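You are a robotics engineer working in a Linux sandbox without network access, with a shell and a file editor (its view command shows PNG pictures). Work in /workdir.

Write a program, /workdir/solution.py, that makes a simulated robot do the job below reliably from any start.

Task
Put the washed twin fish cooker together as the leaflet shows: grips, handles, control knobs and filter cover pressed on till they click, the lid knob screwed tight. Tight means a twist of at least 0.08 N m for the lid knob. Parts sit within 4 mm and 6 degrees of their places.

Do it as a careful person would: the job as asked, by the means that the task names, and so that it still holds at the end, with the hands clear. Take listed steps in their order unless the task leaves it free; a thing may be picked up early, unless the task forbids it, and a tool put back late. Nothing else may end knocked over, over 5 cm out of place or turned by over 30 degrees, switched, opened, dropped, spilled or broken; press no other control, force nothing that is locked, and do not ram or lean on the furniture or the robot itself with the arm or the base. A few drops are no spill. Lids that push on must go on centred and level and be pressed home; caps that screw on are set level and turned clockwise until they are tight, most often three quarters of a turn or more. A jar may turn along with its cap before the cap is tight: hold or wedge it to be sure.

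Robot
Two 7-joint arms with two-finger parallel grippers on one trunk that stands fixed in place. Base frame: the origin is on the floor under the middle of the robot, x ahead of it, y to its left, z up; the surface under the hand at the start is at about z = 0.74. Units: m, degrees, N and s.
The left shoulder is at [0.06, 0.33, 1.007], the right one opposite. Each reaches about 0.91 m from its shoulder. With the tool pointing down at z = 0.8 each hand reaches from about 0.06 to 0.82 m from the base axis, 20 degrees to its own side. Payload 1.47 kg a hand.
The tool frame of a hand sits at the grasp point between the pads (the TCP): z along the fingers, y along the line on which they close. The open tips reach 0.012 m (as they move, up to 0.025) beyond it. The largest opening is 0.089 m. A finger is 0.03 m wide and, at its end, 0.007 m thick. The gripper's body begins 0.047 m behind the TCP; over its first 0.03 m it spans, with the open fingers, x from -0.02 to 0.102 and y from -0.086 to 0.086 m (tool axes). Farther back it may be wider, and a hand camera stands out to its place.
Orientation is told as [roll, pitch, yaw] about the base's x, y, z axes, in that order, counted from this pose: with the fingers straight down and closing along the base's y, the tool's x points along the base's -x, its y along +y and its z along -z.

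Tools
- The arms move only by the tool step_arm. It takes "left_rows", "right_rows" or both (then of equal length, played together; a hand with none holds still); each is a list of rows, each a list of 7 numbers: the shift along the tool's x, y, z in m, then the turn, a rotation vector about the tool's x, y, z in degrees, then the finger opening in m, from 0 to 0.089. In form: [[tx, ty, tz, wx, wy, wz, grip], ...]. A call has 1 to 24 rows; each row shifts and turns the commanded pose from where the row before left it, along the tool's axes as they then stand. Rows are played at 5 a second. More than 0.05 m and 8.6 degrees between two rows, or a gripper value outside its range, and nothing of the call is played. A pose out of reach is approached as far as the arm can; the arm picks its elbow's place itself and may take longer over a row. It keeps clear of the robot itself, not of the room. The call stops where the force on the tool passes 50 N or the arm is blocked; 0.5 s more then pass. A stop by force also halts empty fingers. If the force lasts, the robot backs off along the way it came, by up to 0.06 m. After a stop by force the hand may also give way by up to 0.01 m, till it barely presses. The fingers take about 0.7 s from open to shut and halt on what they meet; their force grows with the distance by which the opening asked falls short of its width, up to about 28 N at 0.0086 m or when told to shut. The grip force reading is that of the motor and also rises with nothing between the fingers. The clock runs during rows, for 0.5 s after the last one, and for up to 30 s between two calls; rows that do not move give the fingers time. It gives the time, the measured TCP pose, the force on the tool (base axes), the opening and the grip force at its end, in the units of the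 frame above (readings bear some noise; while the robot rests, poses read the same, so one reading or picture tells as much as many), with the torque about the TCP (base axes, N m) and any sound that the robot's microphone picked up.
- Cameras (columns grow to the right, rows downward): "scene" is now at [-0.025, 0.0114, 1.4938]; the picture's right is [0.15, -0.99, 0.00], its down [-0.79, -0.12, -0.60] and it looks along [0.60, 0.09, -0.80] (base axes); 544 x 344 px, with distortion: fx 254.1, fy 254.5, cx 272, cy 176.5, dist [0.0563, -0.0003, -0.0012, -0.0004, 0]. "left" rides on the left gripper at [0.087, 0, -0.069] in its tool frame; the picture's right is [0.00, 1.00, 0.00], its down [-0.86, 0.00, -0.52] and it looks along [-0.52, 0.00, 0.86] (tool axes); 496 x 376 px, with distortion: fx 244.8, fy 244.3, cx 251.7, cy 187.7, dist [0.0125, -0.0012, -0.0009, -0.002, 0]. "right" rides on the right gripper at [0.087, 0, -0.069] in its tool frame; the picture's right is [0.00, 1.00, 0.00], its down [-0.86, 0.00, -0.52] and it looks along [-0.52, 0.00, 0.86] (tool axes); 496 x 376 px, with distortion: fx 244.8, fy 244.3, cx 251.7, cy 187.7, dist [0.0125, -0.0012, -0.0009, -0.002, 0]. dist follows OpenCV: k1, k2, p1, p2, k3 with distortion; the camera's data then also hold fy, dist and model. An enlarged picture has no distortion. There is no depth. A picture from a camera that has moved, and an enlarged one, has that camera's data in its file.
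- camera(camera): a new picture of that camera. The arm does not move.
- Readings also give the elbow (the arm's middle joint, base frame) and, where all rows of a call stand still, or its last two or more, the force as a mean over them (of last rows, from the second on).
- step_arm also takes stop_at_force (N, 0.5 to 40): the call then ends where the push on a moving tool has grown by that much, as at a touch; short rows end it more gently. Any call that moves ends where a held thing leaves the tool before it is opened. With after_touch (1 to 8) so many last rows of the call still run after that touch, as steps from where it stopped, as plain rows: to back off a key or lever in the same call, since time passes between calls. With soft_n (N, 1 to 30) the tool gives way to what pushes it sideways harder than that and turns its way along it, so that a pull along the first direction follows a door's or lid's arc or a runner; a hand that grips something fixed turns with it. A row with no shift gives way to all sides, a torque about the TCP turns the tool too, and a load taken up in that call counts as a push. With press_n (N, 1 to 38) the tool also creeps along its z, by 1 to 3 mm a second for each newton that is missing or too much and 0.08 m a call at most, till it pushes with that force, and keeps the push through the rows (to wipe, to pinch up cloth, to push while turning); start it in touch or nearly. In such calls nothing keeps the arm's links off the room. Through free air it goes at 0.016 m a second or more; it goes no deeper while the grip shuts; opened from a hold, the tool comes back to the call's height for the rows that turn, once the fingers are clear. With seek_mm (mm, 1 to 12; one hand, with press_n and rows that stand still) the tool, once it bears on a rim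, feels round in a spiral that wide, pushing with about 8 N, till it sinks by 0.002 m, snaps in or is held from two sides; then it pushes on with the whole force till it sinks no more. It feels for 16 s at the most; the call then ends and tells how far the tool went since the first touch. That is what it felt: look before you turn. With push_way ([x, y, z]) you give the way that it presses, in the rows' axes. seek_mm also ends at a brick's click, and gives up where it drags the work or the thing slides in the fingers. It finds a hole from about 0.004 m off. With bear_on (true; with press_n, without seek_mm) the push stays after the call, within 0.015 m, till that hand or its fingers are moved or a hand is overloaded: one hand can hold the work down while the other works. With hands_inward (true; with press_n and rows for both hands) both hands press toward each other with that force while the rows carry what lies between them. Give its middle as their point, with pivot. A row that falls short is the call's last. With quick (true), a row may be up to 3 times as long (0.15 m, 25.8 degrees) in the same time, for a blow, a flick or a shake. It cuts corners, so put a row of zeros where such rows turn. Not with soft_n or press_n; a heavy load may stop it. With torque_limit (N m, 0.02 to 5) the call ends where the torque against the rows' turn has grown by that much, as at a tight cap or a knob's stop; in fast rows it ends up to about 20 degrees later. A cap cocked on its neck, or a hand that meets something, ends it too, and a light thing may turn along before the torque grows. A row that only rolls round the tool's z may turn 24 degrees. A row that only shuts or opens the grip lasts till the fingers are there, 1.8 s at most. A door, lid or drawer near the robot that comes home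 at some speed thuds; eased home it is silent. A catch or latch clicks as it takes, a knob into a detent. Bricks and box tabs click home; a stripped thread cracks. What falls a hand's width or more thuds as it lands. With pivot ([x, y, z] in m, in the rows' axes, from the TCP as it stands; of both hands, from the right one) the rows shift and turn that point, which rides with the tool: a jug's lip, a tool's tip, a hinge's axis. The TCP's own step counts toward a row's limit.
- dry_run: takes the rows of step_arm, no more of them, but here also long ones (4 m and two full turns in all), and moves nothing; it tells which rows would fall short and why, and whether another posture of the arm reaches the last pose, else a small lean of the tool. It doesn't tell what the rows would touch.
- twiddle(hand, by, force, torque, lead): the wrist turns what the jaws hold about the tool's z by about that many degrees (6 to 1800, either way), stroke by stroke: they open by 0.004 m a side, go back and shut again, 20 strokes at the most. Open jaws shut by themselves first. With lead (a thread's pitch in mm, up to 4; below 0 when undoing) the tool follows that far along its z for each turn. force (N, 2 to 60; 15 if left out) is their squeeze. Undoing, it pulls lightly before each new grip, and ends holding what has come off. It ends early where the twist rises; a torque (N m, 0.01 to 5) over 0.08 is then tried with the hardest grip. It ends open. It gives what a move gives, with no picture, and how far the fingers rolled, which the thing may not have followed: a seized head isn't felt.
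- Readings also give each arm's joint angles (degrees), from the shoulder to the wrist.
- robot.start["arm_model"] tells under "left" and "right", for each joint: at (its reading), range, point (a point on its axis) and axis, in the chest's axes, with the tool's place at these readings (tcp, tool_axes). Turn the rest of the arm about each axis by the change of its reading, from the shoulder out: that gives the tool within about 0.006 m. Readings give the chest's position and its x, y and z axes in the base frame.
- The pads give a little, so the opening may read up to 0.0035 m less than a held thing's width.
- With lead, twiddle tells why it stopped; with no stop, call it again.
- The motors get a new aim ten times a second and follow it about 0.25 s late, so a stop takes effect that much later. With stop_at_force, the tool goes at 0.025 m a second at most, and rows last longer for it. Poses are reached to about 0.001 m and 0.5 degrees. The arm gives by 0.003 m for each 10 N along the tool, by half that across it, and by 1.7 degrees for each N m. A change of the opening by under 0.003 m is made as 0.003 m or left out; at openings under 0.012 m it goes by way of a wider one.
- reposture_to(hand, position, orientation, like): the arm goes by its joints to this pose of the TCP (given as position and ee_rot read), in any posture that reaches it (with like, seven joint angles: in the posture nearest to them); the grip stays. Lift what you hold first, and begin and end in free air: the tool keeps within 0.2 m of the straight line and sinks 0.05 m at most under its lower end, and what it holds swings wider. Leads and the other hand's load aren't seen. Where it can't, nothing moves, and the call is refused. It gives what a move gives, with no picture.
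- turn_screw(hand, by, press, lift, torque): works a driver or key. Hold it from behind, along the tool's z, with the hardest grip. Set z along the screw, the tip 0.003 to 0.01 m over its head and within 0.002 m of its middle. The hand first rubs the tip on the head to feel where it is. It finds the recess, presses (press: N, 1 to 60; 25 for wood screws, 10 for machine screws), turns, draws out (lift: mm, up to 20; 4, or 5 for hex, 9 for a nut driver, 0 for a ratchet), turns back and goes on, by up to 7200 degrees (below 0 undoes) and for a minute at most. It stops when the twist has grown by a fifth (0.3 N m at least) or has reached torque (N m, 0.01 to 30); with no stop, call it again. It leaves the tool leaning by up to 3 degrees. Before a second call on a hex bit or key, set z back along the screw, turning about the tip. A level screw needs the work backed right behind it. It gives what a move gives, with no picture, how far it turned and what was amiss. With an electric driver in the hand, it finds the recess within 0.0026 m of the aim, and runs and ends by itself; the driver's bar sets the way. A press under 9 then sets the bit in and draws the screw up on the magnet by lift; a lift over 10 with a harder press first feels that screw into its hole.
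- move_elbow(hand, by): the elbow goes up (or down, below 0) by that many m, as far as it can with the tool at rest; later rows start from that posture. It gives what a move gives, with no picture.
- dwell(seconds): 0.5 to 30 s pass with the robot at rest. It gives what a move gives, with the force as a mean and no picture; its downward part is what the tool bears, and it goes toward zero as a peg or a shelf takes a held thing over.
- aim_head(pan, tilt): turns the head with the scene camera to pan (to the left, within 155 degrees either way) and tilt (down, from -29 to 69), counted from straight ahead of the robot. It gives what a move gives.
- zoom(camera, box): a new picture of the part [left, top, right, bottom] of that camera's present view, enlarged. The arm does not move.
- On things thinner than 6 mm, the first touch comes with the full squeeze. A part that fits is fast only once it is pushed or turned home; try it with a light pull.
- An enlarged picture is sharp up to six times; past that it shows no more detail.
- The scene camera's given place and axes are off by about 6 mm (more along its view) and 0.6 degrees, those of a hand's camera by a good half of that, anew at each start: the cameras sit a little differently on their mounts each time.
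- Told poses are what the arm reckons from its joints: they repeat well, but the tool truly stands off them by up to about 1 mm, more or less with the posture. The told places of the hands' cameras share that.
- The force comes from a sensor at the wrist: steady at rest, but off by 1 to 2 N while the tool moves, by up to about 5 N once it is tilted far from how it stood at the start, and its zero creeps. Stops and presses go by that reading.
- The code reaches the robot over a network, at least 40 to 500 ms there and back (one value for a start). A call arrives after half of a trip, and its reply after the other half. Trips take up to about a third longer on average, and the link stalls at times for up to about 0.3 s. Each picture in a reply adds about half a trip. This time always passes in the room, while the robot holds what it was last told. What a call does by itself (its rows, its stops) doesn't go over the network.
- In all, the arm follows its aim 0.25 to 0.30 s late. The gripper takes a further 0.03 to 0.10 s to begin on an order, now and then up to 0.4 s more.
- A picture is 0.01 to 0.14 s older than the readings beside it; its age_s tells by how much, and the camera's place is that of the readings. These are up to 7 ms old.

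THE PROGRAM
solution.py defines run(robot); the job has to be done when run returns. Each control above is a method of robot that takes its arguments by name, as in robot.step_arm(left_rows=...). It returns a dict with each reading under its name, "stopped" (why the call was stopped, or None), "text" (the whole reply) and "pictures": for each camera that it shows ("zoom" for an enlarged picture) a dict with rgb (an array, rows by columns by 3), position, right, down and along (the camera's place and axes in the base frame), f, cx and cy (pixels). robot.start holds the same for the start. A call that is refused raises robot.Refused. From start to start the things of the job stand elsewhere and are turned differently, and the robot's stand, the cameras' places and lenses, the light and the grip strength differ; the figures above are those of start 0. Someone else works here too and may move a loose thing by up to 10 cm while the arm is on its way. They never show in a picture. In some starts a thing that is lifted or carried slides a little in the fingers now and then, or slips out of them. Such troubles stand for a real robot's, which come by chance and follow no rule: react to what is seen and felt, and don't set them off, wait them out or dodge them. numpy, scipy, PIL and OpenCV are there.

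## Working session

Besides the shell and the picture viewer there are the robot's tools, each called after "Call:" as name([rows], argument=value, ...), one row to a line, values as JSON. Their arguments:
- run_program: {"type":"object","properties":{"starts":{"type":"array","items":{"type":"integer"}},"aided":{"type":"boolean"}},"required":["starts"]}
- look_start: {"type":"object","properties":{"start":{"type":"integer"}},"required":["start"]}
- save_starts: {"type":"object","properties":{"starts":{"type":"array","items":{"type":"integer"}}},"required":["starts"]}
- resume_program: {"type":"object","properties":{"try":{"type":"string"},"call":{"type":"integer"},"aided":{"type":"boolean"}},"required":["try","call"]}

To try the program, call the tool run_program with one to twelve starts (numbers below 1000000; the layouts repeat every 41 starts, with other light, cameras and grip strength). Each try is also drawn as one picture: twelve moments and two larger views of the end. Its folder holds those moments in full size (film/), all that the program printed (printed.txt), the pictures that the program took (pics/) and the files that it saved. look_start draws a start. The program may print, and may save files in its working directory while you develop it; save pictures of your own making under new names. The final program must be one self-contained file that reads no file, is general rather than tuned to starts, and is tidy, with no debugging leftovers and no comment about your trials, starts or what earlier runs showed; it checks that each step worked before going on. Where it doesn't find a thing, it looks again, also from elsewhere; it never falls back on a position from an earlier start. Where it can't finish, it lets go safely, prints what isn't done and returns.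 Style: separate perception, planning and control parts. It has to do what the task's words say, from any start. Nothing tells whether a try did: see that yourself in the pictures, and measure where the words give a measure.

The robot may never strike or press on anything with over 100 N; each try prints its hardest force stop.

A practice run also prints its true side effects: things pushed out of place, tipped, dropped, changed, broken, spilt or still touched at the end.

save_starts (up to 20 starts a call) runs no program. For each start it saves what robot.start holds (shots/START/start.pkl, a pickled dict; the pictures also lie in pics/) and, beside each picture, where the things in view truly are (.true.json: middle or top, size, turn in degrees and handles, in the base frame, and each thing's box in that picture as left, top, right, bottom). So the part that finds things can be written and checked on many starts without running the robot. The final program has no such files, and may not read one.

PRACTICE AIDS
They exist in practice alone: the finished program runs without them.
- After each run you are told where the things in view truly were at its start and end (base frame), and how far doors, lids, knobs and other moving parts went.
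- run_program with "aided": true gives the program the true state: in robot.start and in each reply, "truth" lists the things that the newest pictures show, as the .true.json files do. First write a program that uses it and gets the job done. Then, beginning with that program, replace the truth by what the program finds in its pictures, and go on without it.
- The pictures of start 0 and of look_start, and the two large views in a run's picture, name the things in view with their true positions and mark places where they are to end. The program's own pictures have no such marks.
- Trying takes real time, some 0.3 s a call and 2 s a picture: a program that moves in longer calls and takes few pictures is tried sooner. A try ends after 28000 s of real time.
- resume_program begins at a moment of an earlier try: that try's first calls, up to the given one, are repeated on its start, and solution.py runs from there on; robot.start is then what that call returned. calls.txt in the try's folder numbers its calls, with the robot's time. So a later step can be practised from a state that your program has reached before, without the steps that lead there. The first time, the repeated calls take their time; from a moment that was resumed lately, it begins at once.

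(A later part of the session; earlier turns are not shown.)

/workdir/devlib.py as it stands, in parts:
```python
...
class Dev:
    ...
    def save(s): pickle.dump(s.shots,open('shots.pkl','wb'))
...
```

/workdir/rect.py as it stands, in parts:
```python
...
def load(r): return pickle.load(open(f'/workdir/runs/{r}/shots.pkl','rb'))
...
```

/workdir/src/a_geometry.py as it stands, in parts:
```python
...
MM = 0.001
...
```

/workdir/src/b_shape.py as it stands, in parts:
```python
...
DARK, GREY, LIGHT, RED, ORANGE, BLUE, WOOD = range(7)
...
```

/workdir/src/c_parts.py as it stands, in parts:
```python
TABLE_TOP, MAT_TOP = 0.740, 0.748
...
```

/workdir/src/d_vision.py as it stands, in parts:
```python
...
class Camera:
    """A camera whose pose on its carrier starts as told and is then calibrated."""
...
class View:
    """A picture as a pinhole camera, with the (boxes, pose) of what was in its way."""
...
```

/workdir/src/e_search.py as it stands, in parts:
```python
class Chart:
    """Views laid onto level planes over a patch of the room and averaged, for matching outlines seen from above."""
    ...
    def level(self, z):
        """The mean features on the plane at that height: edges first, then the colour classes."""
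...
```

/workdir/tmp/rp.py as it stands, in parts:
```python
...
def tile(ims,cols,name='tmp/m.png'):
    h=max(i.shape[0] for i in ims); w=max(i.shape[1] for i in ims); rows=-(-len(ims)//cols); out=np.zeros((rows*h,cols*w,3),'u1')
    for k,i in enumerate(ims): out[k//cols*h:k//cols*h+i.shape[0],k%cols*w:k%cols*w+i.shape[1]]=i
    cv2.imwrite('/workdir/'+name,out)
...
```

```bash
cd /workdir; cat src/c_parts.py; cat src/b_shape.py
```

```text
TABLE_TOP, MAT_TOP = 0.740, 0.748
ROUND = 1e-6


def housing_shape():
    s = Shape(3)
    outer, inner = centred(240.0, 200.0, 12.0), centred(230, 190, 7)
    s.prism(outer, 16, 125, 2.0, SHINY, foot=False)
    s.walls(outer, inner, 16, 125)
    s.prism(centred(244.5, 204.5, 14.0), 6.2, 17.1, 4.0, shade=1)
    s.solid(-120, 120, -100, 100, 0, 14)
    s.block(-59.2, 59.2, 99, 155.1, 8, 94.5, 1, shade=1)
    s.tint(DARK, (-20, 0, 20), (120, 140), 94)
    for side in (-1, 1):
        s.post(side * 40.0, 132.2, 8.1, 94.5, 110, foot=False)
        s.paint(circle(1.8, side * 40.0, 132.2, 6), 115.4, 0)
        s.block(*sorted((side * 119, side * 150.7)), -59.1, 19.5, 82.1, 89.8, 0.7, crease=True)
        for y in (-45.7, 4.8):
            s.post(side * 140.8, y, 7.1, 89.8, 103.2, 0.5, foot=False, crease=True)
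    holder, hollow = rectangle(119.2, 161.9, 44.1, 95.9, 4), rectangle(123.3, 159.5, 46.8, 93.6, 1.5)
    s.prism(holder, 61.4, 80.4, 1.2, shade=1)
    s.prism(hollow[::-1], 64, 80.4, 0.5, foot=False, crease=True)
    s.walls(holder, hollow, 61.4, 80.4)
    s.solid(120, 162, 44, 96, 62, 64)
    return s


def pot_shape():
    s = Shape(4)
    flange, wall, inner = centred(245.4, 205.5), centred(225, 183.5, 7), centred(217, 177, 5)
    s.prism(flange, 98, 100)
    s.prism(inner[::-1], 0, 100, 0.5, foot=False, crease=True)
    s.walls(flange, inner, 98, 100)
    s.walls(wall, inner, 0, 98)
    s.solid(-109, 109, -89, 89, 0, 3)
    s.tint(DARK, (-60, 0, 60), (-40, 40), 3)
    return s


def heater_shape():
    s = Shape(3)
    s.block(-64.6, 64.6, 64.6, 112, 82.4, 128.2, 1.5, shade=1)
    s.solid(-64.6, 64.6, 64.6, 112, 63, 82.4)
    s.tint(DARK, (-58, -12, 12, 58), (72, 104), 128)
    for side in (-1, 1):
        s.post(side * 38, 88.2, 6, 128.2, 138, 0.8, foot=False, crease=True)
        for angle in range(-30, 211, 30):
            s.paint(rectangle(17, 22.2, -1.2, 1.2) @ turn(UP, angle)[:2, :2].T + (side * 38, 88.2), 128.2, -1)
        bends = [(21, 72, 108.5), (21, 32.4, 108.5), (21, 32.4, 10.2), (21, 2.7, 10.2), (82, 2.7, 10.2),
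                 (82, -109, 10.2), (28, -109, 10.2), (28, -37, 10.2), (0, -37, 10.2)]
        s.tube(np.array(bends) * (side, 1, 1), 7.4, 10, 1)
        s.solid(side * 82 - 2, side * 82 + 2, -60, -50, 0, 8)
    return s


def pointer_shape():
    s = Shape(0.7)
    s.paint(rectangle(-1, 1, -13, -3), 17, 1)
    return s


def knob_shape(colour):
    s = Shape(2)
    s.post(0, 0, 30, 0, 10.8, 0.5)
    s.post(0, 0, 29, 10.8, 17, 2, foot=False, crease=True)
    s.spacing = 1
    s.paint(rectangle(-1, 1, -13, -3), 17, 1)
    s.tint(colour, (-7, 7), (-5, 0, 5), 14)
    return s


def guard_shape():
    s = Shape(3)
    s.prism(centred(199.6, 139.4), 0, 3.0, 0.5)
    s.prism(centred(190.0, 129.8)[::-1], 0, 3.0, foot=False)
    s.solid(-100, 100, -70, 70, 0, 1)
    s.block(-2.0, 2.0, -30.0, 30.0, 3, 60.0, 1, foot=False)
    s.spacing = 26
    for slat in range(-8, 9):
        s.paint(centred(6.3, 129.8, 0, slat * 11.05), 2.0, 0)
    return s


def basket_shape():
    s = Shape(3)
    rim, inner = centred(90.3, 130.1, 4), centred(86.3, 126.1, 1)
    s.prism(rim, 56, 59, 0.5)
    s.prism(inner[::-1], 56, 59, 0.5)
    s.walls(rim, inner, 0, 59)
    s.solid(-44, 44, -64, 64, 0, 2)
    s.block(-11.4, 11.4, -101.6, -63.6, 80, 83.4, 0.3)
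    s.block(-11.4, 11.4, -66.6, -63.6, 59, 80, 0.3, foot=False)
    s.block(-3.9, 3.9, -94.7, -80.7, 83.4, 93.8, 1, foot=False, crease=True)
    return s


def lid_shape():
    s = Shape(3)
    half = [(35.7, -102.7), (35.7, -69.7), (70.3, -69.7), (70.3, -102.7), (122.7, -102.7), (122.7, 102.7),
            (33.5, 102.7), (33.5, 65.7)]
    s.prism(np.vstack([half, np.array(half)[::-1] * (-1, 1)]), 6.7, 10.5, 0.5)
    s.solid(-122.7, 122.7, -69.7, 65.7, 6.7, 10.5)
    s.solid(-35.7, 35.7, -102.7, -69.7, 6.7, 10.5)
    s.solid(-100, 100, -60, 60, 0, 6.7)
    for side in (-1, 1):
        s.solid(*sorted((side * 70.3, side * 122.7)), -102.7, -69.7, 6.7, 10.5)
        s.solid(*sorted((side * 33.5, side * 122.7)), 65.7, 102.7, 6.7, 10.5)
        frame = [(33, 25), (12.3, 25), (12.3, 22), (30, 22), (30, -22), (12.3, -22), (12.3, -25), (33, -25)]
        s.prism(np.array(frame) * side + (0, 22), 10.5, 28.9, 0.3, shade=1)
        s.solid(*sorted((side * 30, side * 33)), -3, 47, 10.5, 28.9)
        for y in (-3, 44):
            s.solid(*sorted((side * 12.3, side * 33)), y, y + 3, 10.5, 28.9)
    for slot in range(6):
        s.paint(centred(3.9, 31.8, 0, (slot - 2.5) * 8.4, 22), 10.5, 1)
    s.post(0, -41.8, 5.8, 10.5, 21.7, 0.8, foot=False, crease=True)
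    s.tint(GREY, (-90, -55, 55, 90), (-50, 0, 50), 10)
    return s


def cup_shape():
    s = Shape(2)
    outer, inner = centred(32.7, 42.5, 4), centred(27, 36.7, 1.5)
    s.prism(outer, 0, 40, 1.2)
    s.prism(inner[::-1], 0, 40, 1, foot=False)
    s.solid(-16, 16, -21, 21, 0, 39)
    s.tint(ORANGE, (-10, 0, 10), (-15, 0, 15), 32)
    return s


def grip_shape():
    s = Shape(2)
    s.block(-11.5, 11.5, -41.7, 41.7, 0, 14, 0.3, shade=1)
    s.block(-11.5, 11.5, -41.7, 41.7, 14, 23.4, 3, shade=1, foot=False)
    s.tint(DARK, (-5, 5), (-34, -17, 0, 17, 34), 18)
    return s


def handle_shape():
    s = Shape(2)
    s.block(-11.7, 11.7, 30.6, 60.2, 0, 17.7, 1.2, shade=1)
    s.block(-10.8, 10.8, -59, 30.6, 1.2, 16.4, 3)
    s.tint(DARK, (-5, 5), (38, 45, 52), 14)
    s.tint(RED, (-4, 4), (-50, -33, -15, 2, 20), 13)
    return s


def filter_shape(colour):
    s = Shape(2)
    s.block(-28.4, 28.4, -20.3, 20.3, 0, 8.8, 0.8, shade=1 if colour == DARK else 0)
    s.tint(colour, (-22, -8, 8, 22), (-14, 0, 14), 8)
    return s


def cover_shape():
    s = Shape(2)
    s.block(-36.8, 36.8, -28.8, 28.8, 0, 12, 1, shade=1)
    for slot in range(7):
        s.paint(centred(4.3, 38.3, 0, (slot - 3) * 8.7), 12, -1)
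    s.tint(DARK, (-28, -10, 10, 28), (-24, 24), 11)
    return s


def lid_knob_shape():
    s = Shape(1.5)
    s.post(0, 0, 33.4, 15.2, 28.2, 2, shade=1)
    s.post(0, 0, 17.5, 0, 15.2, 0.5, shade=1)
    s.prism(circle(2.8, count=12)[::-1], 0, 5, shade=-1, crease=True)
    s.tint(DARK, (-9, 0, 9), (-9, 0, 9), 21.5)
    return s


def fingers_shape():
    """The wide open fingers in the tool's frame."""
    s = Shape(1.5)
    for side in (-1, 1):
        s.block(-14.7, 14.7, *sorted((side * 44.5, side * 52.2)), -23, 11.4, shade=1, foot=False)
        s.solid(-16, 16, *sorted((side * 47, side * 58)), -30, -4)
    return s


def slab_shape(width, depth, thickness, colour):
    s = Shape(8)
    s.prism(centred(width, depth), 0, thickness, foot=False)
    s.solid(-width / 2, width / 2, -depth / 2, depth / 2, 0, thickness)
    xs, ys = np.linspace(12 - width / 2, width / 2 - 12, 12), np.linspace(12 - depth / 2, depth / 2 - 12, 12)
    s.tint(colour, xs, ys[[0, -1]], thickness)
    s.tint(colour, xs[[0, -1]], ys, thickness)
    return s


def block_shape(*boxes):
    s = Shape(8)
    for box in boxes:
        s.solid(*box)
    return s


@dataclass(frozen=True)
class Pinch:
    """Two opposite faces for the pads, in mm. At yaw 0 they face along the thing's y, at roll 90 along its z.

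    A slanted pinch holds a heavy thing by its flange, with the outer fingertip as a prop under it.
    """
    centre: tuple
    yaw: float
    width: float
    length: float
    height: float
    slant: float = 0.0
    roll: float = 0.0


def round_pinches(z, diameter, height):
    return [Pinch((0, 0, z), yaw, diameter, 4, height) for yaw in range(0, 180, 30)]


def box_pinches(z, width, depth, height):
    """Across the middle of a box both ways, and near the ends of its long sides."""
    ends = [(side * (width / 2 - 12), 0, 0, depth) for side in (-1, 1) if width > 50]
    ends += [(0, side * (depth / 2 - 12), 90, width) for side in (-1, 1) if depth > 50]
    return ([Pinch((0, 0, z), 0, depth, min(width, 30), height), Pinch((0, 0, z), 90, width, min(depth, 30), height)]
            + [Pinch((x, y, z), yaw, across, 24, height) for x, y, yaw, across in ends])


@dataclass(eq=False)
class Kind:
    """A sort of thing. The period is the turn after which it is the same again.

    The rests are the turns about its x axis in which it may lie, the tumbles the further turns about x and y in which
    it may end after a fall. The yaws are a range that it is known to face in. It may come on a stand.
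    """
    name: str
    shape: Shape
    period: float
    pinches: list = ()
    count: int = 1
    rests: tuple = (0,)
    tumbles: tuple = ()
    floors: tuple = (MAT_TOP, TABLE_TOP)
    yaws: tuple = ()
    pointer: bool = False
    fixed: bool = False
    stand: object = None

    def at_rest(self, place):
        """The pose turned into the nearest attitude in which the thing can lie on a level surface."""
        up, angles = place[2, :3], np.radians(self.rests)[:, None]
        ups = np.vstack([np.cos(angles) * UP + np.sin(angles) * unit(up * (1, 1, 0)), np.eye(3), -np.eye(3)])
        return stood(place, ups[(ups @ up).argmax()])

    def turned_like(self, place, other):
        """Of the poses in which the thing is the same as in the place, the one that is nearest to the other pose."""
        yaw = yaw_of(inverse(place) @ other)
        return place @ flat(0, 0, 0, yaw - wrapped(yaw, self.period))


TABLE = Kind("table", slab_shape(800, 1500, 30, WOOD), 180, floors=(TABLE_TOP - 30 * MM,), yaws=(-8, 8), fixed=True)
WIDE_MAT = Kind("wide mat", slab_shape(370, 450, 8, LIGHT), 180, count=2, floors=(TABLE_TOP,), yaws=(-15, 15), fixed=True)
NARROW_MAT = Kind("narrow mat", slab_shape(109, 439, 8, BLUE), 180, floors=(TABLE_TOP,), yaws=(-15, 15), fixed=True)
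LEAFLET = Kind("leaflet", slab_shape(420, 297, 2, LIGHT), 360, rests=(60,), floors=(TABLE_TOP,), yaws=(-130, -50), fixed=True)
WALL = Kind("wall", block_shape((-1500, 1500, -1000, -750, -710, 1500), (400, 650, -1000, 1500, -710, 1500)), 360)
UNSEEN = Kind("unseen things", block_shape((-400, 400, -750, 750, 30, 210), (220, 400, -750, 750, 210, 300)), 360)
FINGERS = Kind("fingers", fingers_shape(), 360)
POINTER = Kind("pointer", pointer_shape(), 360)
STAND = Kind("heater stand", block_shape((-68, 68, 61, 115, 0, 64)), 360)
HOUSING = Kind("housing", housing_shape(), 360, floors=(TABLE_TOP,))
POT = Kind("pot", pot_shape(), 180, [Pinch((0, side * 87.3, 81.4), 0, 14, 30, 14, -25 * side) for side in (-1, 1)])
HEATER = Kind("heater", heater_shape(), 360, [Pinch((0, 88, 113), 0, 48, 30, 30)], tumbles=((-38, 0),), stand=STAND)
LID = Kind("lid", lid_shape(), 360, [Pinch((0, 22, 20), 90, 66, 30, 18)])
GUARD = Kind("guard", guard_shape(), 180, [Pinch((0, 0, 47), 90, 4, 30, 24)])
BASKET = Kind("basket", basket_shape(), 360, [Pinch((0, -61, 73), 90, 24, 30, 20)], 2)
HANDLE = Kind("handle", handle_shape(), 360,
              [Pinch((0, 45, 9), 90, 24, 30, 18), Pinch((0, 8, 9), 90, 22, 30, 16), Pinch((0, -30, 9), 90, 22, 30, 16),
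               Pinch((0, -30, 9), 90, 15.5, 30, 22, roll=90)], 2, tumbles=((0, 90), (0, -90), (180, 0)))
GRIP = Kind("side grip", grip_shape(), 180, box_pinches(12, 24, 84, 24) + [Pinch((0, y, 12), 90, 24, 24, 23, roll=90) for y in (-30, 30)],
            2, tumbles=((0, 90), (180, 0)))
COVER = Kind("filter cover", cover_shape(), 180, box_pinches(6, 74, 58, 12), tumbles=((180, 0),))
CUP = Kind("drip cup", cup_shape(), 180, box_pinches(31, 33, 43, 18) + box_pinches(9, 33, 43, 18), tumbles=((90, 0), (0, 90), (180, 0)))
GREASE_FILTER = Kind("grease filter", filter_shape(LIGHT), 180, box_pinches(5.5, 57, 41, 7))
CHARCOAL_FILTER = Kind("charcoal filter", filter_shape(DARK), 180, box_pinches(5.5, 57, 41, 7))
RED_KNOB = Kind("red knob", knob_shape(RED), 360, round_pinches(8.5, 30, 17), tumbles=((90, 0), (180, 0)), pointer=True)
WHITE_KNOB = Kind("white knob", knob_shape(LIGHT), 360, round_pinches(8.5, 30, 17), tumbles=((90, 0), (180, 0)), pointer=True)
LID_KNOB = Kind("lid knob", lid_knob_shape(), ROUND, round_pinches(21.5, 34, 13) + round_pinches(7.5, 18, 15),
                rests=(0, 180, 62))
PARTS = [HOUSING, POT, HEATER, LID, GUARD, BASKET, HANDLE, COVER, GRIP, CUP, CHARCOAL_FILTER, GREASE_FILTER,
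         RED_KNOB, WHITE_KNOB, LID_KNOB]

BULKY, FLOATING = (POT, HEATER, GUARD, BASKET, LID), (POT, GUARD, BASKET, LID)
RESTS, CLICKS, SCREWS = "rests", "clicks", "screws"


@dataclass(frozen=True)
class Step:
    """One part and its seat in the frame of its base, in mm.

    At entry over the seat it meets pins or a rim. Where the fingers can't follow, it is let go at drop over the seat.
    """
    part: Kind
    base: Kind
    seat: tuple
    entry: float
    joint: str = RESTS
    which: int = 0
    drop: float = 0.0

    @property
    def hover(self):
        return (self.entry - self.drop + 10) * MM


STEPS = [
    Step(CUP, HOUSING, (141.5, 70, 64), 16),
    Step(GRIP, HOUSING, (-140, -20, 90), 13, CLICKS),
    Step(GRIP, HOUSING, (140, -20, 90), 13, CLICKS),
    Step(POT, HOUSING, (0, 0, 28), 30),
    Step(HEATER, HOUSING, (0, 44, 32), 20),
    Step(RED_KNOB, HEATER, (-38, 88, 128), 10, CLICKS),
    Step(WHITE_KNOB, HEATER, (38, 88, 128), 10, CLICKS),
    Step(GUARD, HOUSING, (0, -5, 46), 5),
    Step(BASKET, HOUSING, (-53, -10, 49), 5),
    Step(BASKET, HOUSING, (53, -10, 49), 5),
    Step(HANDLE, BASKET, (0, -133, 83), 11, CLICKS, 0),
    Step(HANDLE, BASKET, (0, -133, 83), 11, CLICKS, 1),
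    Step(LID, POT, (0, 0, 93), 7),
    Step(GREASE_FILTER, LID, (0, 22, 10.6), 18.3, drop=17),
    Step(CHARCOAL_FILTER, LID, (0, 22, 19.6), 9.3, drop=8),
    Step(LID_KNOB, LID, (0, -42, 11), 11, SCREWS),
    Step(COVER, LID, (0, 22, 22), 7, CLICKS),
]

DOWN = pose(rotation=np.diag([-1.0, 1.0, -1.0]))
WIDEST = 0.089


def tip_reach(opening):
    """How far the fingertips stand beyond the TCP."""
    return np.interp(opening / MM, (0, 15, 30, 45, 60, 75, 89), (24.4, 25.3, 25.2, 23.7, 21.5, 17.4, 12.6)) * MM


def gripper_boxes(opening):
    """The gripper in the tool's frame. The first two boxes are the pads."""
    tip, half = tip_reach(opening) / MM, opening / 2 / MM
    pairs = [(15, half, half + 7.5, tip - 40, tip), (9, half + 7, half + 12, tip - 40, tip - 8),
             (14, half, half + 22, tip - 62, tip - 33), (9, 40, 58 + 0.63 * half, -92, -42)]
    boxes = [(-x, x, *sorted((side * y0, side * y1)), z0, z1) for x, y0, y1, z0, z1 in pairs for side in (-1, 1)]
    boxes += [(-24, 24, -52, 52, -150, -47), (-53, -24, -20, 20, -122, -82), (24, 72, -8, 8, -125, -75),
              (68, 104, -15, 15, -98, -55), (-48, 48, -48, 48, -260, -150)]
    return np.reshape(boxes, (-1, 3, 2)).transpose(0, 2, 1) * MM


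class Thing:
    """One thing in the room. It moves along with its base, which is another thing, a hand or None.

    Its seat is where it belongs in the frame of its base, once it has been mounted.
    """

    def __init__(self, kind, place):
        self.kind, self.base, self.offset = kind, None, place
        self.seat, self.failed = None, []

    @property
    def pose(self):
        return self.offset if self.base is None else self.base.pose @ self.offset

    @pose.setter
    def pose(self, place):
        self.offset = place if self.base is None else inverse(self.base.pose) @ place

    @property
    def boxes(self):
        return self.kind.shape.boxes

    @property
    def hull(self):
        """One box round all of its boxes."""
        return np.array([[self.boxes[:, 0].min(0), self.boxes[:, 1].max(0)]])

    @property
    def corners(self):
        return apply(self.pose, corners(self.boxes).reshape(-1, 3))

    @property
    def middle(self):
        points = self.corners
        return (points.min(0) + points.max(0)) / 2

    @property
    def bottom(self):
        return self.lowest(self.pose)

    def lowest(self, place):
        return apply(place, corners(self.boxes))[..., 2].min()

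    def grounded(self, place, floor):
        return raised(place, floor - self.lowest(place))

    @property
    def stack(self):
        """The things that bear this one, from the lowest on, and itself."""
        return (self.base.stack if isinstance(self.base, Thing) else []) + [self]

    @property
    def due(self):
        """Where a mounted thing is when it and all that bears it are in their seats."""
        return self.base.due @ self.seat if self.base else self.pose

    def attach(self, base):
        place, self.base = self.pose, base
        self.pose = place

    @contextlib.contextmanager
    def supposed_at(self, place):
        base, offset = self.base, self.offset
        self.base, self.offset = None, place
        try:
            yield
        finally:
            self.base, self.offset = base, offset

    def borne_by(self, things, firmly=False):
        """The first of the things that is this one or bears it, if any. A floating part isn't borne firmly."""
        if self in things:
            return self
        if isinstance(self.base, Thing) and not (firmly and self.kind in FLOATING):
            return self.base.borne_by(things, firmly)
        return None

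    def failures(self, grasp):
        """A cost for being like the grasps that have failed on it."""
        return sum(3 * (gap(grasp.hold, hold)[1] < 25) for hold in self.failed)


def merged(thing, riders):
    """One kind for a thing together with what is mounted on it."""
    shape = Shape(0)
    for rider in riders:
        part, place = rider.kind.shape, inverse(thing.pose) @ rider.pose
        ways = (part.rows[:, 3:12].reshape(-1, 3) @ place[:3, :3].T).reshape(-1, 9)
        shape.rows = np.vstack([shape.rows, np.c_[apply(place, part.rows[:, :3]), ways, part.rows[:, 12:]]])
        shape.boxes = np.vstack([shape.boxes, np.sort(apply(place, part.boxes), 1)])
    return Kind(thing.kind.name, shape, 360, floors=thing.kind.floors)

# ======================================================================================
# Models: what each thing looks like, the room it takes, where it is held and where it goes
# ======================================================================================

DARK, GREY, LIGHT, RED, ORANGE, BLUE, WOOD = range(7)
SHINY = 2


def rectangle(x0, x1, y0, y1, corner=0.0):
    """A counter-clockwise outline, with rounded corners if asked."""
    if not corner:
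        return np.array([(x1, y1), (x0, y1), (x0, y0), (x1, y0)], float)
    centres = rectangle(x0 + corner, x1 - corner, y0 + corner, y1 - corner)
    angles = np.radians(90 * np.arange(4)[:, None] + np.linspace(0, 90, 4))
    return (centres[:, None] + corner * np.stack([np.cos(angles), np.sin(angles)], -1)).reshape(-1, 2)


def centred(width, depth, corner=0.0, x=0.0, y=0.0):
    return rectangle(x - width / 2, x + width / 2, y - depth / 2, y + depth / 2, corner)


def circle(radius, x=0.0, y=0.0, count=24):
    angles = np.linspace(0, 2 * np.pi, count, endpoint=False)
    return np.c_[x + radius * np.cos(angles), y + radius * np.sin(angles)]


class Shape:
    """Points along a thing's edges, coloured spots, and boxes that fill it. Given in mm, kept in m.

    A point lies on the axis of its edge's rounding and knows the two faces that meet there.
    Its shade is +1 where the thing is darker than what shows beyond the edge, -1 where it is
    lighter, 0 where that depends on the light, and SHINY where glints leave only the hue to go by.
    """

    def __init__(self, spacing):
        self.spacing = spacing
        self.rows = np.zeros((0, 15))
        self.boxes = np.zeros((0, 2, 3))
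        self.spots, self.colours = np.zeros((0, 3)), np.zeros(0, int)

    def line(self, start, end, face_a, face_b, radius=0.0, shade=0, crease=False):
        start, end = np.asarray(start, float), np.asarray(end, float)
        count = max(1, int(np.linalg.norm(end - start) / self.spacing + 0.537))
        points = start + (np.arange(count)[:, None] + 0.5) / count * (end - start)
        rest = np.r_[unit(end - start), face_a, face_b, radius * MM, shade, crease]
        self.rows = np.vstack([self.rows, np.c_[points * MM, np.tile(rest, (count, 1))]])

    def prism(self, outline, z0, z1, radius=0.0, shade=0, crease=False, foot=True):
        """The edges of an upright prism; a clockwise outline gives those of a hole."""
        along = unit(np.roll(outline, -1, 0) - outline)
        out = np.c_[along[:, 1], -along[:, 0], np.zeros(len(outline))]
        before = np.roll(out, 1, 0)
        inset = outline - radius * ((out + before) / (1 + (out * before).sum(1, keepdims=True)))[:, :2]
        for a, b, face, previous in zip(inset, np.roll(inset, -1, 0), out, before):
            self.line([*a, z1 - radius], [*b, z1 - radius], face, UP, radius, shade, crease)
            if foot:
                self.line([*a, z0 + radius], [*b, z0 + radius], face, -UP, radius, shade, crease)
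            if np.cross(previous, face)[2] > 0 and z1 - z0 > 2 * radius + self.spacing:
                self.line([*a, z0 + radius], [*a, z1 - radius], previous, face, radius, shade)

    def block(self, x0, x1, y0, y1, z0, z1, radius=0.0, **style):
        self.prism(rectangle(x0, x1, y0, y1, radius * 1.01), z0, z1, radius, **style)
        self.solid(x0, x1, y0, y1, z0, z1)

    def post(self, x, y, diameter, z0, z1, radius=0.0, **style):
        self.prism(circle(diameter / 2, x, y, 24 if diameter > 12 else 12), z0, z1, radius, **style)
        for a, b in ((0.46, 0.19), (0.35, 0.35), (0.19, 0.46)):
            self.solid(x - a * diameter, x + a * diameter, y - b * diameter, y + b * diameter, z0, z1)

    def paint(self, outline, z, shade):
        """The border of a mark on a level face."""
        for a, b in zip(outline, np.roll(outline, -1, 0)):
            out = unit(np.array([b[1] - a[1], a[0] - b[0], 0.0]))
            self.line([*a, z], [*b, z], unit(UP + 0.05 * out), UP, 0.0, shade, True)

    def tube(self, points, diameter, bend, shade=0):
        """The straight runs of a tube whose runs follow the axes."""
        for a, b in itertools.pairwise(np.array(points, float)):
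            along = unit(b - a)
            u = np.roll(np.abs(along), 1)
            v = np.cross(along, u)
            for face_a, face_b in ((u, v), (v, -u), (-u, -v), (-v, u)):
                self.line(a + bend * along, b - bend * along, face_a, face_b, diameter / 2, shade)
            self.solid(*np.c_[np.minimum(a, b) - 0.35 * diameter, np.maximum(a, b) + 0.35 * diameter].ravel())

    def tint(self, colour, xs, ys, z):
        spots = np.array(list(itertools.product(xs, ys, [z]))) * MM
        self.spots, self.colours = np.vstack([self.spots, spots]), np.r_[self.colours, [colour] * len(spots)]

    def solid(self, x0, x1, y0, y1, z0, z1):
        self.boxes = np.vstack([self.boxes, np.array([[[x0, y0, z0], [x1, y1, z1]]]) * MM])

    def walls(self, outer, inner, z0, z1):
        """Fills the room between two rectangles."""
        (x0, y0), (x1, y1) = outer.min(0), outer.max(0)
        (u0, v0), (u1, v1) = inner.min(0), inner.max(0)
        for box in ((x0, u0, v0, v1), (u1, x1, v0, v1), (u0, u1, y0, v0), (u0, u1, v1, y1)):
            self.solid(*box, z0, z1)


def corners(boxes):
    """The eight corners of each box."""
    return boxes[:, np.array(list(itertools.product((0, 1), repeat=3))), np.arange(3)]
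```

```bash
cd /workdir; cat src/h_control.py; grep -n "def bodies" -A22 src/f_arm.py
```

```text
# ======================================================================================
# Control: moving, feeling and looking with the hands
# ======================================================================================


@dataclass(frozen=True)
class Pace:
    """The longest shift and turn of one row."""
    shift: float
    turn: float


BRISK, STEADY, GENTLE, CREEP = Pace(0.04, 8.0), Pace(0.025, 6.0), Pace(0.01, 2.5), Pace(0.0025, 1.5)


class Link:
    """The robot, its newest readings and the clicks that it has heard."""

    def __init__(self, robot):
        self.robot, self.readings = robot, robot.start
        self.clicked = False

    def call(self, tool, **arguments):
        """Makes a call. A part has clicked from when it snaps on till when it pops off."""
        self.readings = getattr(self.robot, tool)(**arguments)
        for sound in re.findall(r"\b(snap|click|pop)", self.readings["text"].partition("heard:")[2].partition("\n")[0]):
            self.clicked = sound != "pop"
        return self.readings

    def picture(self, camera, box=None):
        if box is None:
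            return self.robot.camera(camera=camera)["pictures"][camera]
        return self.robot.zoom(camera=camera, box=box)["pictures"]["zoom"]


def roll_pitch_yaw(rotation):
    yaw = heading(rotation[:, 0])
    pitch = heading((np.hypot(*rotation[:2, 0]), -rotation[2, 0]))
    rest = turn((0, 1, 0), -pitch) @ turn(UP, -yaw) @ rotation
    return [float(heading(rest[1:, 1])), float(pitch), float(yaw)]


class Hand:
    """One arm with its gripper and camera. Its home is out of the other arm's way."""

    def __init__(self, link, side, swivels, home, lean):
        self.link, self.side = link, side
        self.arm = Arm(link.readings, side, swivels)
        self.home = self.arm.facing_out(self.arm.shoulder + home, lean)
        self.camera = Camera(link.readings["pictures"][side], self.pose)
        self.opening, self.load, self.gripped = WIDEST, None, None

    def read(self, name):
        return np.array(self.link.readings[f"{self.side}_{name}"])

    @property
    def pose(self):
        return pose(self.read("position"), Rotation.from_euler("xyz", self.read("ee_rot"), degrees=True).as_matrix()) @ DOWN

    @property
    def joints(self):
        return self.read("joint angles")

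    @property
    def width(self):
        return float(np.clip(self.read("gripper_width"), 0, WIDEST))

    @property
    def bodies(self):
        return self.arm.bodies(self.joints, self.width)

    @property
    def clamps(self):
        """Whether something keeps the fingers from closing as far as they are told."""
        return self.width > self.opening + 2 * MM

    def inward(self, point):
        """The level direction from a point to the shoulder."""
        return unit((self.arm.shoulder - point) * (1, 1, 0))

    def play(self, steps, **options):
        """Plays steps along the tool's axes. Tells whether a touch that was asked for has ended them."""
        rows = [[*map(float, step), float(self.opening)] for step in steps]
        stopped = self.link.call("step_arm", **{f"{self.side}_rows": rows}, **options)["stopped"]
        if stopped and not (options and "force" in stopped or "seek_mm" in options):
            raise Setback(f"the {self.side} hand was {stopped}")
        return bool(stopped)

    def follow(self, path, pace, **options):
        """Moves through the poses, easing in and out. Tells whether it ended at a touch."""
        path = [self.pose, *path]
        steps = np.array([difference(b, a) for a, b in itertools.pairwise(path)])
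        lengths = np.maximum(np.linalg.norm(steps[:, :3], axis=1) / pace.shift,
                             np.degrees(np.linalg.norm(steps[:, 3:], axis=1)) / pace.turn)
        marks = np.r_[0, np.cumsum(lengths + 1e-9)]
        for begin, end in itertools.pairwise(np.linspace(0, marks[-1], int(marks[-1] / 20) + 2)):
            count = int(np.ceil(end - begin))
            shares = np.r_[0.3, 0.7, np.ones(count - 2), 0.7, 0.3] if count > 2 else np.ones(count)
            places = np.interp(begin + (end - begin) * np.cumsum(shares) / shares.sum(), marks, np.arange(len(marks)))
            legs = np.minimum(places.astype(int), len(steps) - 1)
            poses = [self.pose] + [nudged(path[leg], steps[leg] * (place - leg)) for leg, place in zip(legs, places)]
            moves = [difference(inverse(a) @ b, np.eye(4)) for a, b in itertools.pairwise(poses)]
            if self.play([np.r_[move[:3], np.degrees(move[3:])] for move in moves] + [np.zeros(6)], **options):
                return True
        return False

    def move(self, goal, pace=GENTLE, **options):
        """Goes straight to the pose and corrects what the readings show to be left. Tells whether it touched."""
        for _ in range(3):
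            if alike(self.pose, goal, 0.9 * MM, 0.6):
                break
            if self.follow([goal], pace, **options):
                return True
        return False

    def swing(self, goal, posture):
        """Goes by the joints, in parts short enough for the tool to stay near the straight line."""
        halfway = (self.joints + posture) / 2
        middle, ends = self.arm.tools(halfway)[0], np.array([self.pose[:3, 3], goal[:3, 3]])
        divisible = np.abs(posture - self.joints).max() > 20
        if not divisible or (np.linalg.norm(middle[:3, 3] - ends.mean(0)) < 0.15 and middle[2, 3] > ends[:, 2].min() - 0.03):
            try:
                stopped = self.link.call("reposture_to", hand=self.side, position=goal[:3, 3].tolist(),
                                         orientation=roll_pitch_yaw((goal @ DOWN)[:3, :3]), like=posture.tolist())["stopped"]
            except self.link.robot.Refused as refusal:
                if not divisible:
                    raise Setback(f"the {self.side} arm can't swing there: {refusal}") from refusal
            else:
                if stopped:
                    raise Setback(f"the {self.side} hand was {stopped}")
                return
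        self.swing(middle, halfway)
        self.swing(goal, posture)

    def travel(self, legs):
        for leg in legs:
            if leg.swing:
                self.swing(leg.tools[-1], leg.joints[-1])
            elif not all(alike(self.pose, tool, MM, 1) for tool in leg.tools):
                self.follow(leg.tools, STEADY if self.load else BRISK)

    def grip(self, opening):
        self.opening = min(opening, WIDEST)
        if abs(self.width - self.opening) > 1.5 * MM:
            self.play([np.zeros(6)])

    def hold(self, thing):
        """Notes what the hand holds from now on and how it has gripped that, or that it holds nothing."""
        if self.load and self.load.base is self:
            self.load.attach(None)
        self.load = thing
        if thing:
            thing.attach(self)
            self.gripped = thing.offset

    def back_off(self, distance):
        self.move(self.pose @ pose((0, 0, -distance)), STEADY)

    def press(self, force, lean=0.3, **options):
        """Pushes down with the force and eases off again. A lean toward the shoulder makes up for the arm's give."""
        way = unit(lean * self.inward(self.pose[:3, 3]) - UP) @ self.pose[:3, :3]
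        self.play([np.zeros(6)] * 6, press_n=force, push_way=way.tolist(), **options)
        self.play([np.zeros(6)] * 6, press_n=1, push_way=way.tolist())

    def twiddle(self, angle, torque, lead):
        """Turns what the jaws hold. Tells by how much, and whether it has become tight."""
        text = self.link.call("twiddle", hand=self.side, by=angle, force=15, torque=torque, lead=lead)["text"]
        self.opening = self.width
        rolled = re.search(r"fingers rolled: (-?[\d.]+)", text)
        return float(rolled[1]) if rolled else 0.0, "rose to the torque" in text

    def look(self, points=None):
        """A new view, enlarged to the points if any are given."""
        picture = self.link.picture(self.side, None if points is None else self.camera.box_around(points, self.pose))
        return View(picture, self.camera, self.pose, [(gripper_boxes(self.width)[:9] + np.array([[-2], [2]]) * MM, self.pose)])
69:    def bodies(self, joints, opening):
70-        """Boxes along the arm and its gripper, as (boxes, pose)."""
71-        balls = self.balls(joints)[0]
72-        balls = np.vstack([balls, np.linspace(self.shoulder, balls[:2].mean(0), 4, endpoint=False)])
73-        return [(np.stack([balls - 0.05, balls + 0.05], 1), np.eye(4)), (gripper_boxes(opening), self.tools(joints)[0])]
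74-
75-    def allows(self, joints):
76-        return ((joints > self.limits[:, 0]) & (joints < self.limits[:, 1])).all(-1)
77-
78-    def track(self, joints, tools):
79-        """The postures that the arm passes through when rows take it along the poses: it moves its joints least."""
80-        result = []
81-        for goal in tools:
82-            for _ in range(2):
83-                moves = self.links(joints)[0]
84-                tool = moves[6] @ self.stretched
85-                axes = (moves[:, :3, :3] @ self.axes[..., None])[..., 0]
86-                points = (moves[:, :3, :3] @ self.points[..., None])[..., 0] + moves[:, :3, 3]
87-                jacobian = np.c_[np.cross(axes, tool[:3, 3] - points), axes].T
88-                step = jacobian.T @ np.linalg.solve(jacobian @ jacobian.T + 1e-5 * np.eye(6), difference(goal, tool))
89-                joints = joints + np.degrees(step)
90-            result.append(joints)
91-        return np.array(result)
```

```bash
cd /workdir/tmp; cat rp.py | head -80; python - <<'E'
import pickle, numpy as np
from PIL import Image
ims=[pickle.load(open(f'/workdir/shots/{n}/start.pkl','rb'))['pictures']['scene']['rgb'] for n in (15,174,171,127,0,7)]
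h=min(i.shape[0] for i in ims); w=min(i.shape[1] for i in ims)
print([i.shape for i in ims])
ims=[i[:h,:w] for i in ims]
Image.fromarray(np.vstack([np.hstack(ims[:2]),np.hstack(ims[2:4]),np.hstack(ims[4:])])).save('m.png')
E
```

```text
"""replay helpers: views of a run by call number, snapshots, overlays"""
import sys,time,json,glob,pickle; sys.path.insert(0,'/workdir'); sys.path.insert(0,'/workdir/tmp')
import dev
exec(dev.source('h'))
KINDS={k.name:k for k in PARTS+[TABLE,WIDE_MAT,NARROW_MAT,LEAFLET,WALL,UNSEEN,STAND]}
TN={'housing':'fish cooker housing','pot':'enamel oil pot','heater':'heater unit','guard':'element guard','basket':'small fry basket','lid':'fish cooker lid','red knob':'red heat knob','white knob':'white timer knob','handle':'basket handle'}
def tool_of(st,h): return pose(st[h+'_position'],Rotation.from_euler('xyz',st[h+'_ee_rot'],degrees=True).as_matrix())@DOWN
def mmv(v,d=1): return '('+' '.join(f'{x/MM:.{d}f}' for x in v)+')'
def ps(p,d=0): return f"{mmv(p[:3,3],d)}y{yaw_of(p):.{d}f}t{tilt_of(p):.{d}f}"
def dv(a,b,frame=None):
    d=difference(a,b); R=np.eye(3) if frame is None else frame[:3,:3].T
    return mmv(R@d[:3])+'['+' '.join(f'{x:.1f}' for x in np.degrees(R@d[3:]))+']'
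def start_truth(n):
    out=[]
    for f in sorted(glob.glob(f'/workdir/shots/{n%41}/pics/*.true.json')): out+=json.load(open(f))['things']
    return out
def terr(th,truth,num=False):
    c=[t for t in truth if t['name']==TN.get(th.kind.name,th.kind.name)]
    if not c: return None if num else ''
    b=th.boxes; m=apply(th.pose,(b[:,0].min(0)+b[:,1].max(0))/2)
    t=min(c,key=lambda t:np.linalg.norm(m-t['centre']))
    if num: return np.r_[(m-t['centre'])/MM,wrapped(yaw_of(th.pose)-t['yaw'],max(th.kind.period,1)),tilt_of(th.pose)-t['tilt']]
    return f"ERR{mmv(m-t['centre'],1)}y{wrapped(yaw_of(th.pose)-t['yaw'],max(th.kind.period,1)):.1f}t{tilt_of(th.pose):.0f}/{t['tilt']}"
class Run:
    def __init__(s,run,origin=None):
        s.dir=dev.folder(run); s.C=dev.calls(run,False); s.start=int(s.dir.split('start')[-1].split('_')[0])
        st=(dev.calls(origin,False) if origin else s.C)[0][2]; P={k:s.dec(p) for k,p in st['pictures'].items()}
        s.cams={h:Camera(P[h],tool_of(st,h)) for h in('left','right')}; s.first=P; s.looks=[]
        for c in s.cams.values(): c.told=c.pose
        try:
            with open(s.dir+'/looks.pkl','rb') as f:
                while True: s.looks.append(pickle.load(f))
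        except (EOFError,FileNotFoundError): pass
    def dec(s,p): return {**p,'rgb':cv2.imdecode(p['png'],1)}
    def readings(s,n):
        while 'left_position' not in s.C[n][2]: n-=1
        return s.C[n][2]
    def truth(s,n):
        t=s.C[n][2].get('truth') or []
        return t.get('things',[]) if isinstance(t,dict) else t
    def pics(s,a=0,b=10**9,side=None): return [n for n,(k,kw,r) in enumerate(s.C) if k in('camera','zoom') and a<=n<=b and kw['camera']!='scene' and side in(None,kw['camera'])]
    def view(s,n):
        k,kw,r=s.C[n]; h=kw['camera']; p=s.dec(list(r['pictures'].values())[0])
        if h=='scene': return View(p,Camera(p,np.eye(4)),np.eye(4))
        cam=s.cams[h]; T=tool_of(s.readings(n),h); w=s.readings(n)[h+'_gripper_width']
        v=View(p,cam,T,[(gripper_boxes(w)[:9]+np.array([[-2],[2]])*MM,T)]); v.n=n; v.side=h; v.width=w; return v
    def state(s,k): return pickle.load(open(f'{s.dir}/state_{k}.pkl','rb'))
    def scene(s,sn,mounts=True):
        al=[Thing(KINDS[n],p) for n,p,b,st in sn['things']]
        for t,(n,p,b,st) in zip(al,sn['things']): t.seat=st; t.attach(None if b is None else al[b])
        sc=Scene(); sc.parts,sc.fixtures=al[:sn['n']],al[sn['n']:]
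        if mounts:
            for h,m in zip(('left','right'),sn['mounts']): s.cams[h].pose=m
        return sc
    def look(s,n): return [l for l in s.looks if l[1]<=n][-1]
def overlay(view,things,scale=1,gamma=0.7,reach=1.0,only=None,dot=5):
    im=((view.rgb[...,::-1]/255.)**gamma*255).astype('u1')
    if scale!=1: im=cv2.resize(im,None,fx=scale,fy=scale,interpolation=cv2.INTER_CUBIC)
    im=np.ascontiguousarray(im)
    for t in only or things:
        e=Edges(t,view,things)
        if len(e.local)<1: continue
        pts,g,o,tr=e.measure(reach*MM)
        for p,k in zip(view.project(pts)[0],tr):
            q=(p+0.5)*scale-0.5; cv2.circle(im,(int(q[0]*8),int(q[1]*8)),dot,(0,255,0) if k>0.3 else (0,0,255),-1,cv2.LINE_AA,3)
    return im
def tile(ims,cols,name='tmp/m.png'):
    h=max(i.shape[0] for i in ims); w=max(i.shape[1] for i in ims); rows=-(-len(ims)//cols); out=np.zeros((rows*h,cols*w,3),'u1')
    for k,i in enumerate(ims): out[k//cols*h:k//cols*h+i.shape[0],k%cols*w:k%cols*w+i.shape[1]]=i
    cv2.imwrite('/workdir/'+name,out)
def crop(view,things,thing,px=220,size=None,only=None,plain=False):
    p,d=view.project(thing.middle); r=max(12,(size or np.ptp(thing.corners,axis=0).max()*0.9)*view.f/d); k=px/(2*r)
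    v=overlay(view,things,k,only=only or [thing],dot=6) if not plain else cv2.resize(((view.rgb[...,::-1]/255.)**0.7*255).astype('u1'),None,fx=k,fy=k,interpolation=cv2.INTER_CUBIC)
    v=cv2.copyMakeBorder(v,px,px,px,px,0); c=((p+0.5)*k+px).astype(int).clip(px//2,np.array(v.shape[1::-1])-px//2-1)
    return v[c[1]-px//2:c[1]+px//2,c[0]-px//2:c[0]+px//2].copy()
def survey_views(R):
    end=[int(l.split()[0]) for l in open(R.dir+'/trace.txt') if 'mount left' in l][0]
    return [R.view(n) for n in R.pics(0,end)]
def first_state(R): return R.state(0 if glob.glob(R.dir+'/state_0.pkl') else 'end')
class FakeLink:
[(344, 544, 3), (344, 544, 3), (344, 544, 3), (344, 544, 3), (344, 544, 3), (344, 544, 3)]
```

View /workdir/tmp/m.png

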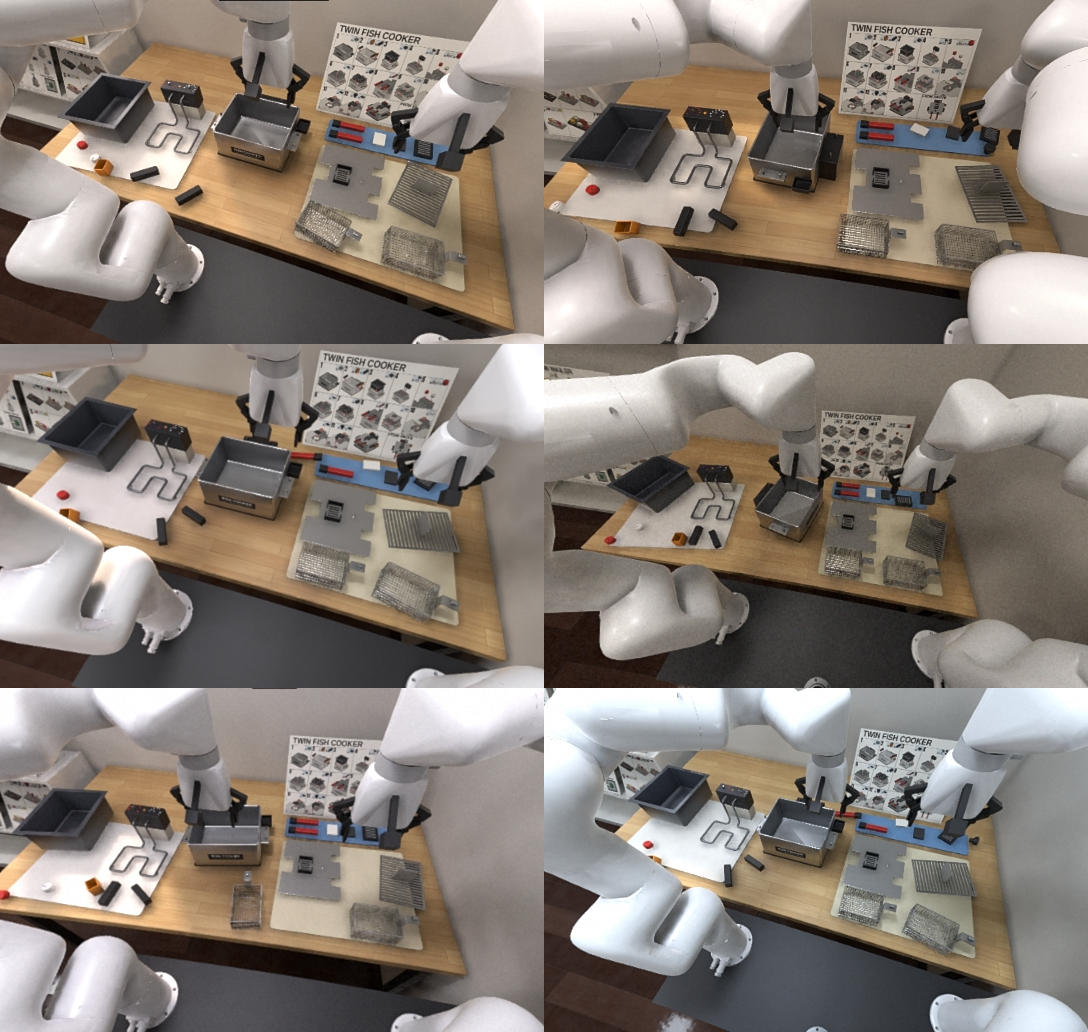

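```bash
cd /workdir; grep -h ' table 0' runs/0[23]*/trace.txt | grep -v sight | awk '{print $NF, $(NF-1), $(NF-2), $(NF-3)}' | sort | uniq | awk 'NR%6==0' | head -20; cat tmp/ed.py; cat src/a_geometry.py | grep -n "^def \|^class \|    def "
```

```text
709)y-0t0 155 (646 0.85
709)y-0t0 255 (595 0.75
709)y-0t0 257 (594 0.84
709)y0t0 156 (645 0.84
709)y0t0 256 (644 0.85
709)y0t0 257 (595 0.79
709)y0t0 259 (596 0.76
710)y0t0 249 (593 0.67
import re,os
os.chdir('/workdir/src')
F={f[0]:f for f in os.listdir('.') if f.endswith('.py')}
def sub(k,old,new):
    s=open(F[k]).read(); assert s.count(old)==1,(k,s.count(old),old); open(F[k],'w').write(s.replace(old,new))
def fn(k,name,new):
    """replace a function / method ('Class.name' or 'name'); new='' deletes it"""
    s=open(F[k]).read(); start=0; ind=''
    if '.' in name:
        c,name=name.split('.'); start=re.search(rf'^class {c}\b',s,re.M).start(); ind='    '
    m=re.compile(rf'^{ind}(@[^\n]*\n{ind})?(def|class) {name}\b.*?(?=^{ind}\S|^\S|\Z)',re.S|re.M).search(s,start); assert m,(k,name)
    old=m.group(0); tail=old[len(old.rstrip('\n')):]
    open(F[k],'w').write(s[:m.start()]+(new.strip('\n')+tail if new else '')+s[m.end():])
27:def pose(position=(0, 0, 0), rotation=np.eye(3)):
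33:def turn(axis, degrees):
38:def flat(x, y, z, yaw=0.0):
43:def inverse(p):
47:def apply(p, points):
51:def shifted(p, shift):
56:def raised(p, height):
60:def nudged(p, step):
65:def difference(a, b):
70:def unit(v):
74:def dot(a, b):
78:def heading(v):
82:def yaw_of(p):
86:def tilt_of(p):
90:def wrapped(degrees, period=360):
94:def stood(p, axis):
100:def gap(a, b):
106:def alike(a, b, distance, angle):
110:def about(point, rotation):
115:def between(a, b, shift=0.015, angle=5.0):
122:class Space:
125:    def __init__(self, bodies):
131:    def clearance(self, poses, boxes, enough):
150:    def distance(self, points):
156:    def tops(self, points, margin, below):
```

```bash
cd /workdir/tmp; cat > tw.py <<'E'
from rp import *
ims=[]
for n in map(int,sys.argv[1:]):
    p=pickle.load(open(f'/workdir/shots/{n}/start.pkl','rb'))['pictures']['scene']
    v=View(p,Camera(p,np.eye(4)),np.eye(4))
    ch=Chart([v],(0,-1),(1.4,1.4),8*MM)
    w=ch.level(TABLE_TOP)[1+WOOD]
    ims.append(np.repeat((w[::-1,::-1].clip(0,1)*255).astype('u1')[...,None],3,2))
    cv2.putText(ims[-1],str(n),(3,12),0,0.4,(0,255,0))
tile(ims,5)
E
python tw.py 0 1 2 3 4 5 6 7 8 9 10 11 12 13 14 15 16 17 18 19 174 171 127 205 210 212 220 133 140 180
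```

```text
(no output)
```

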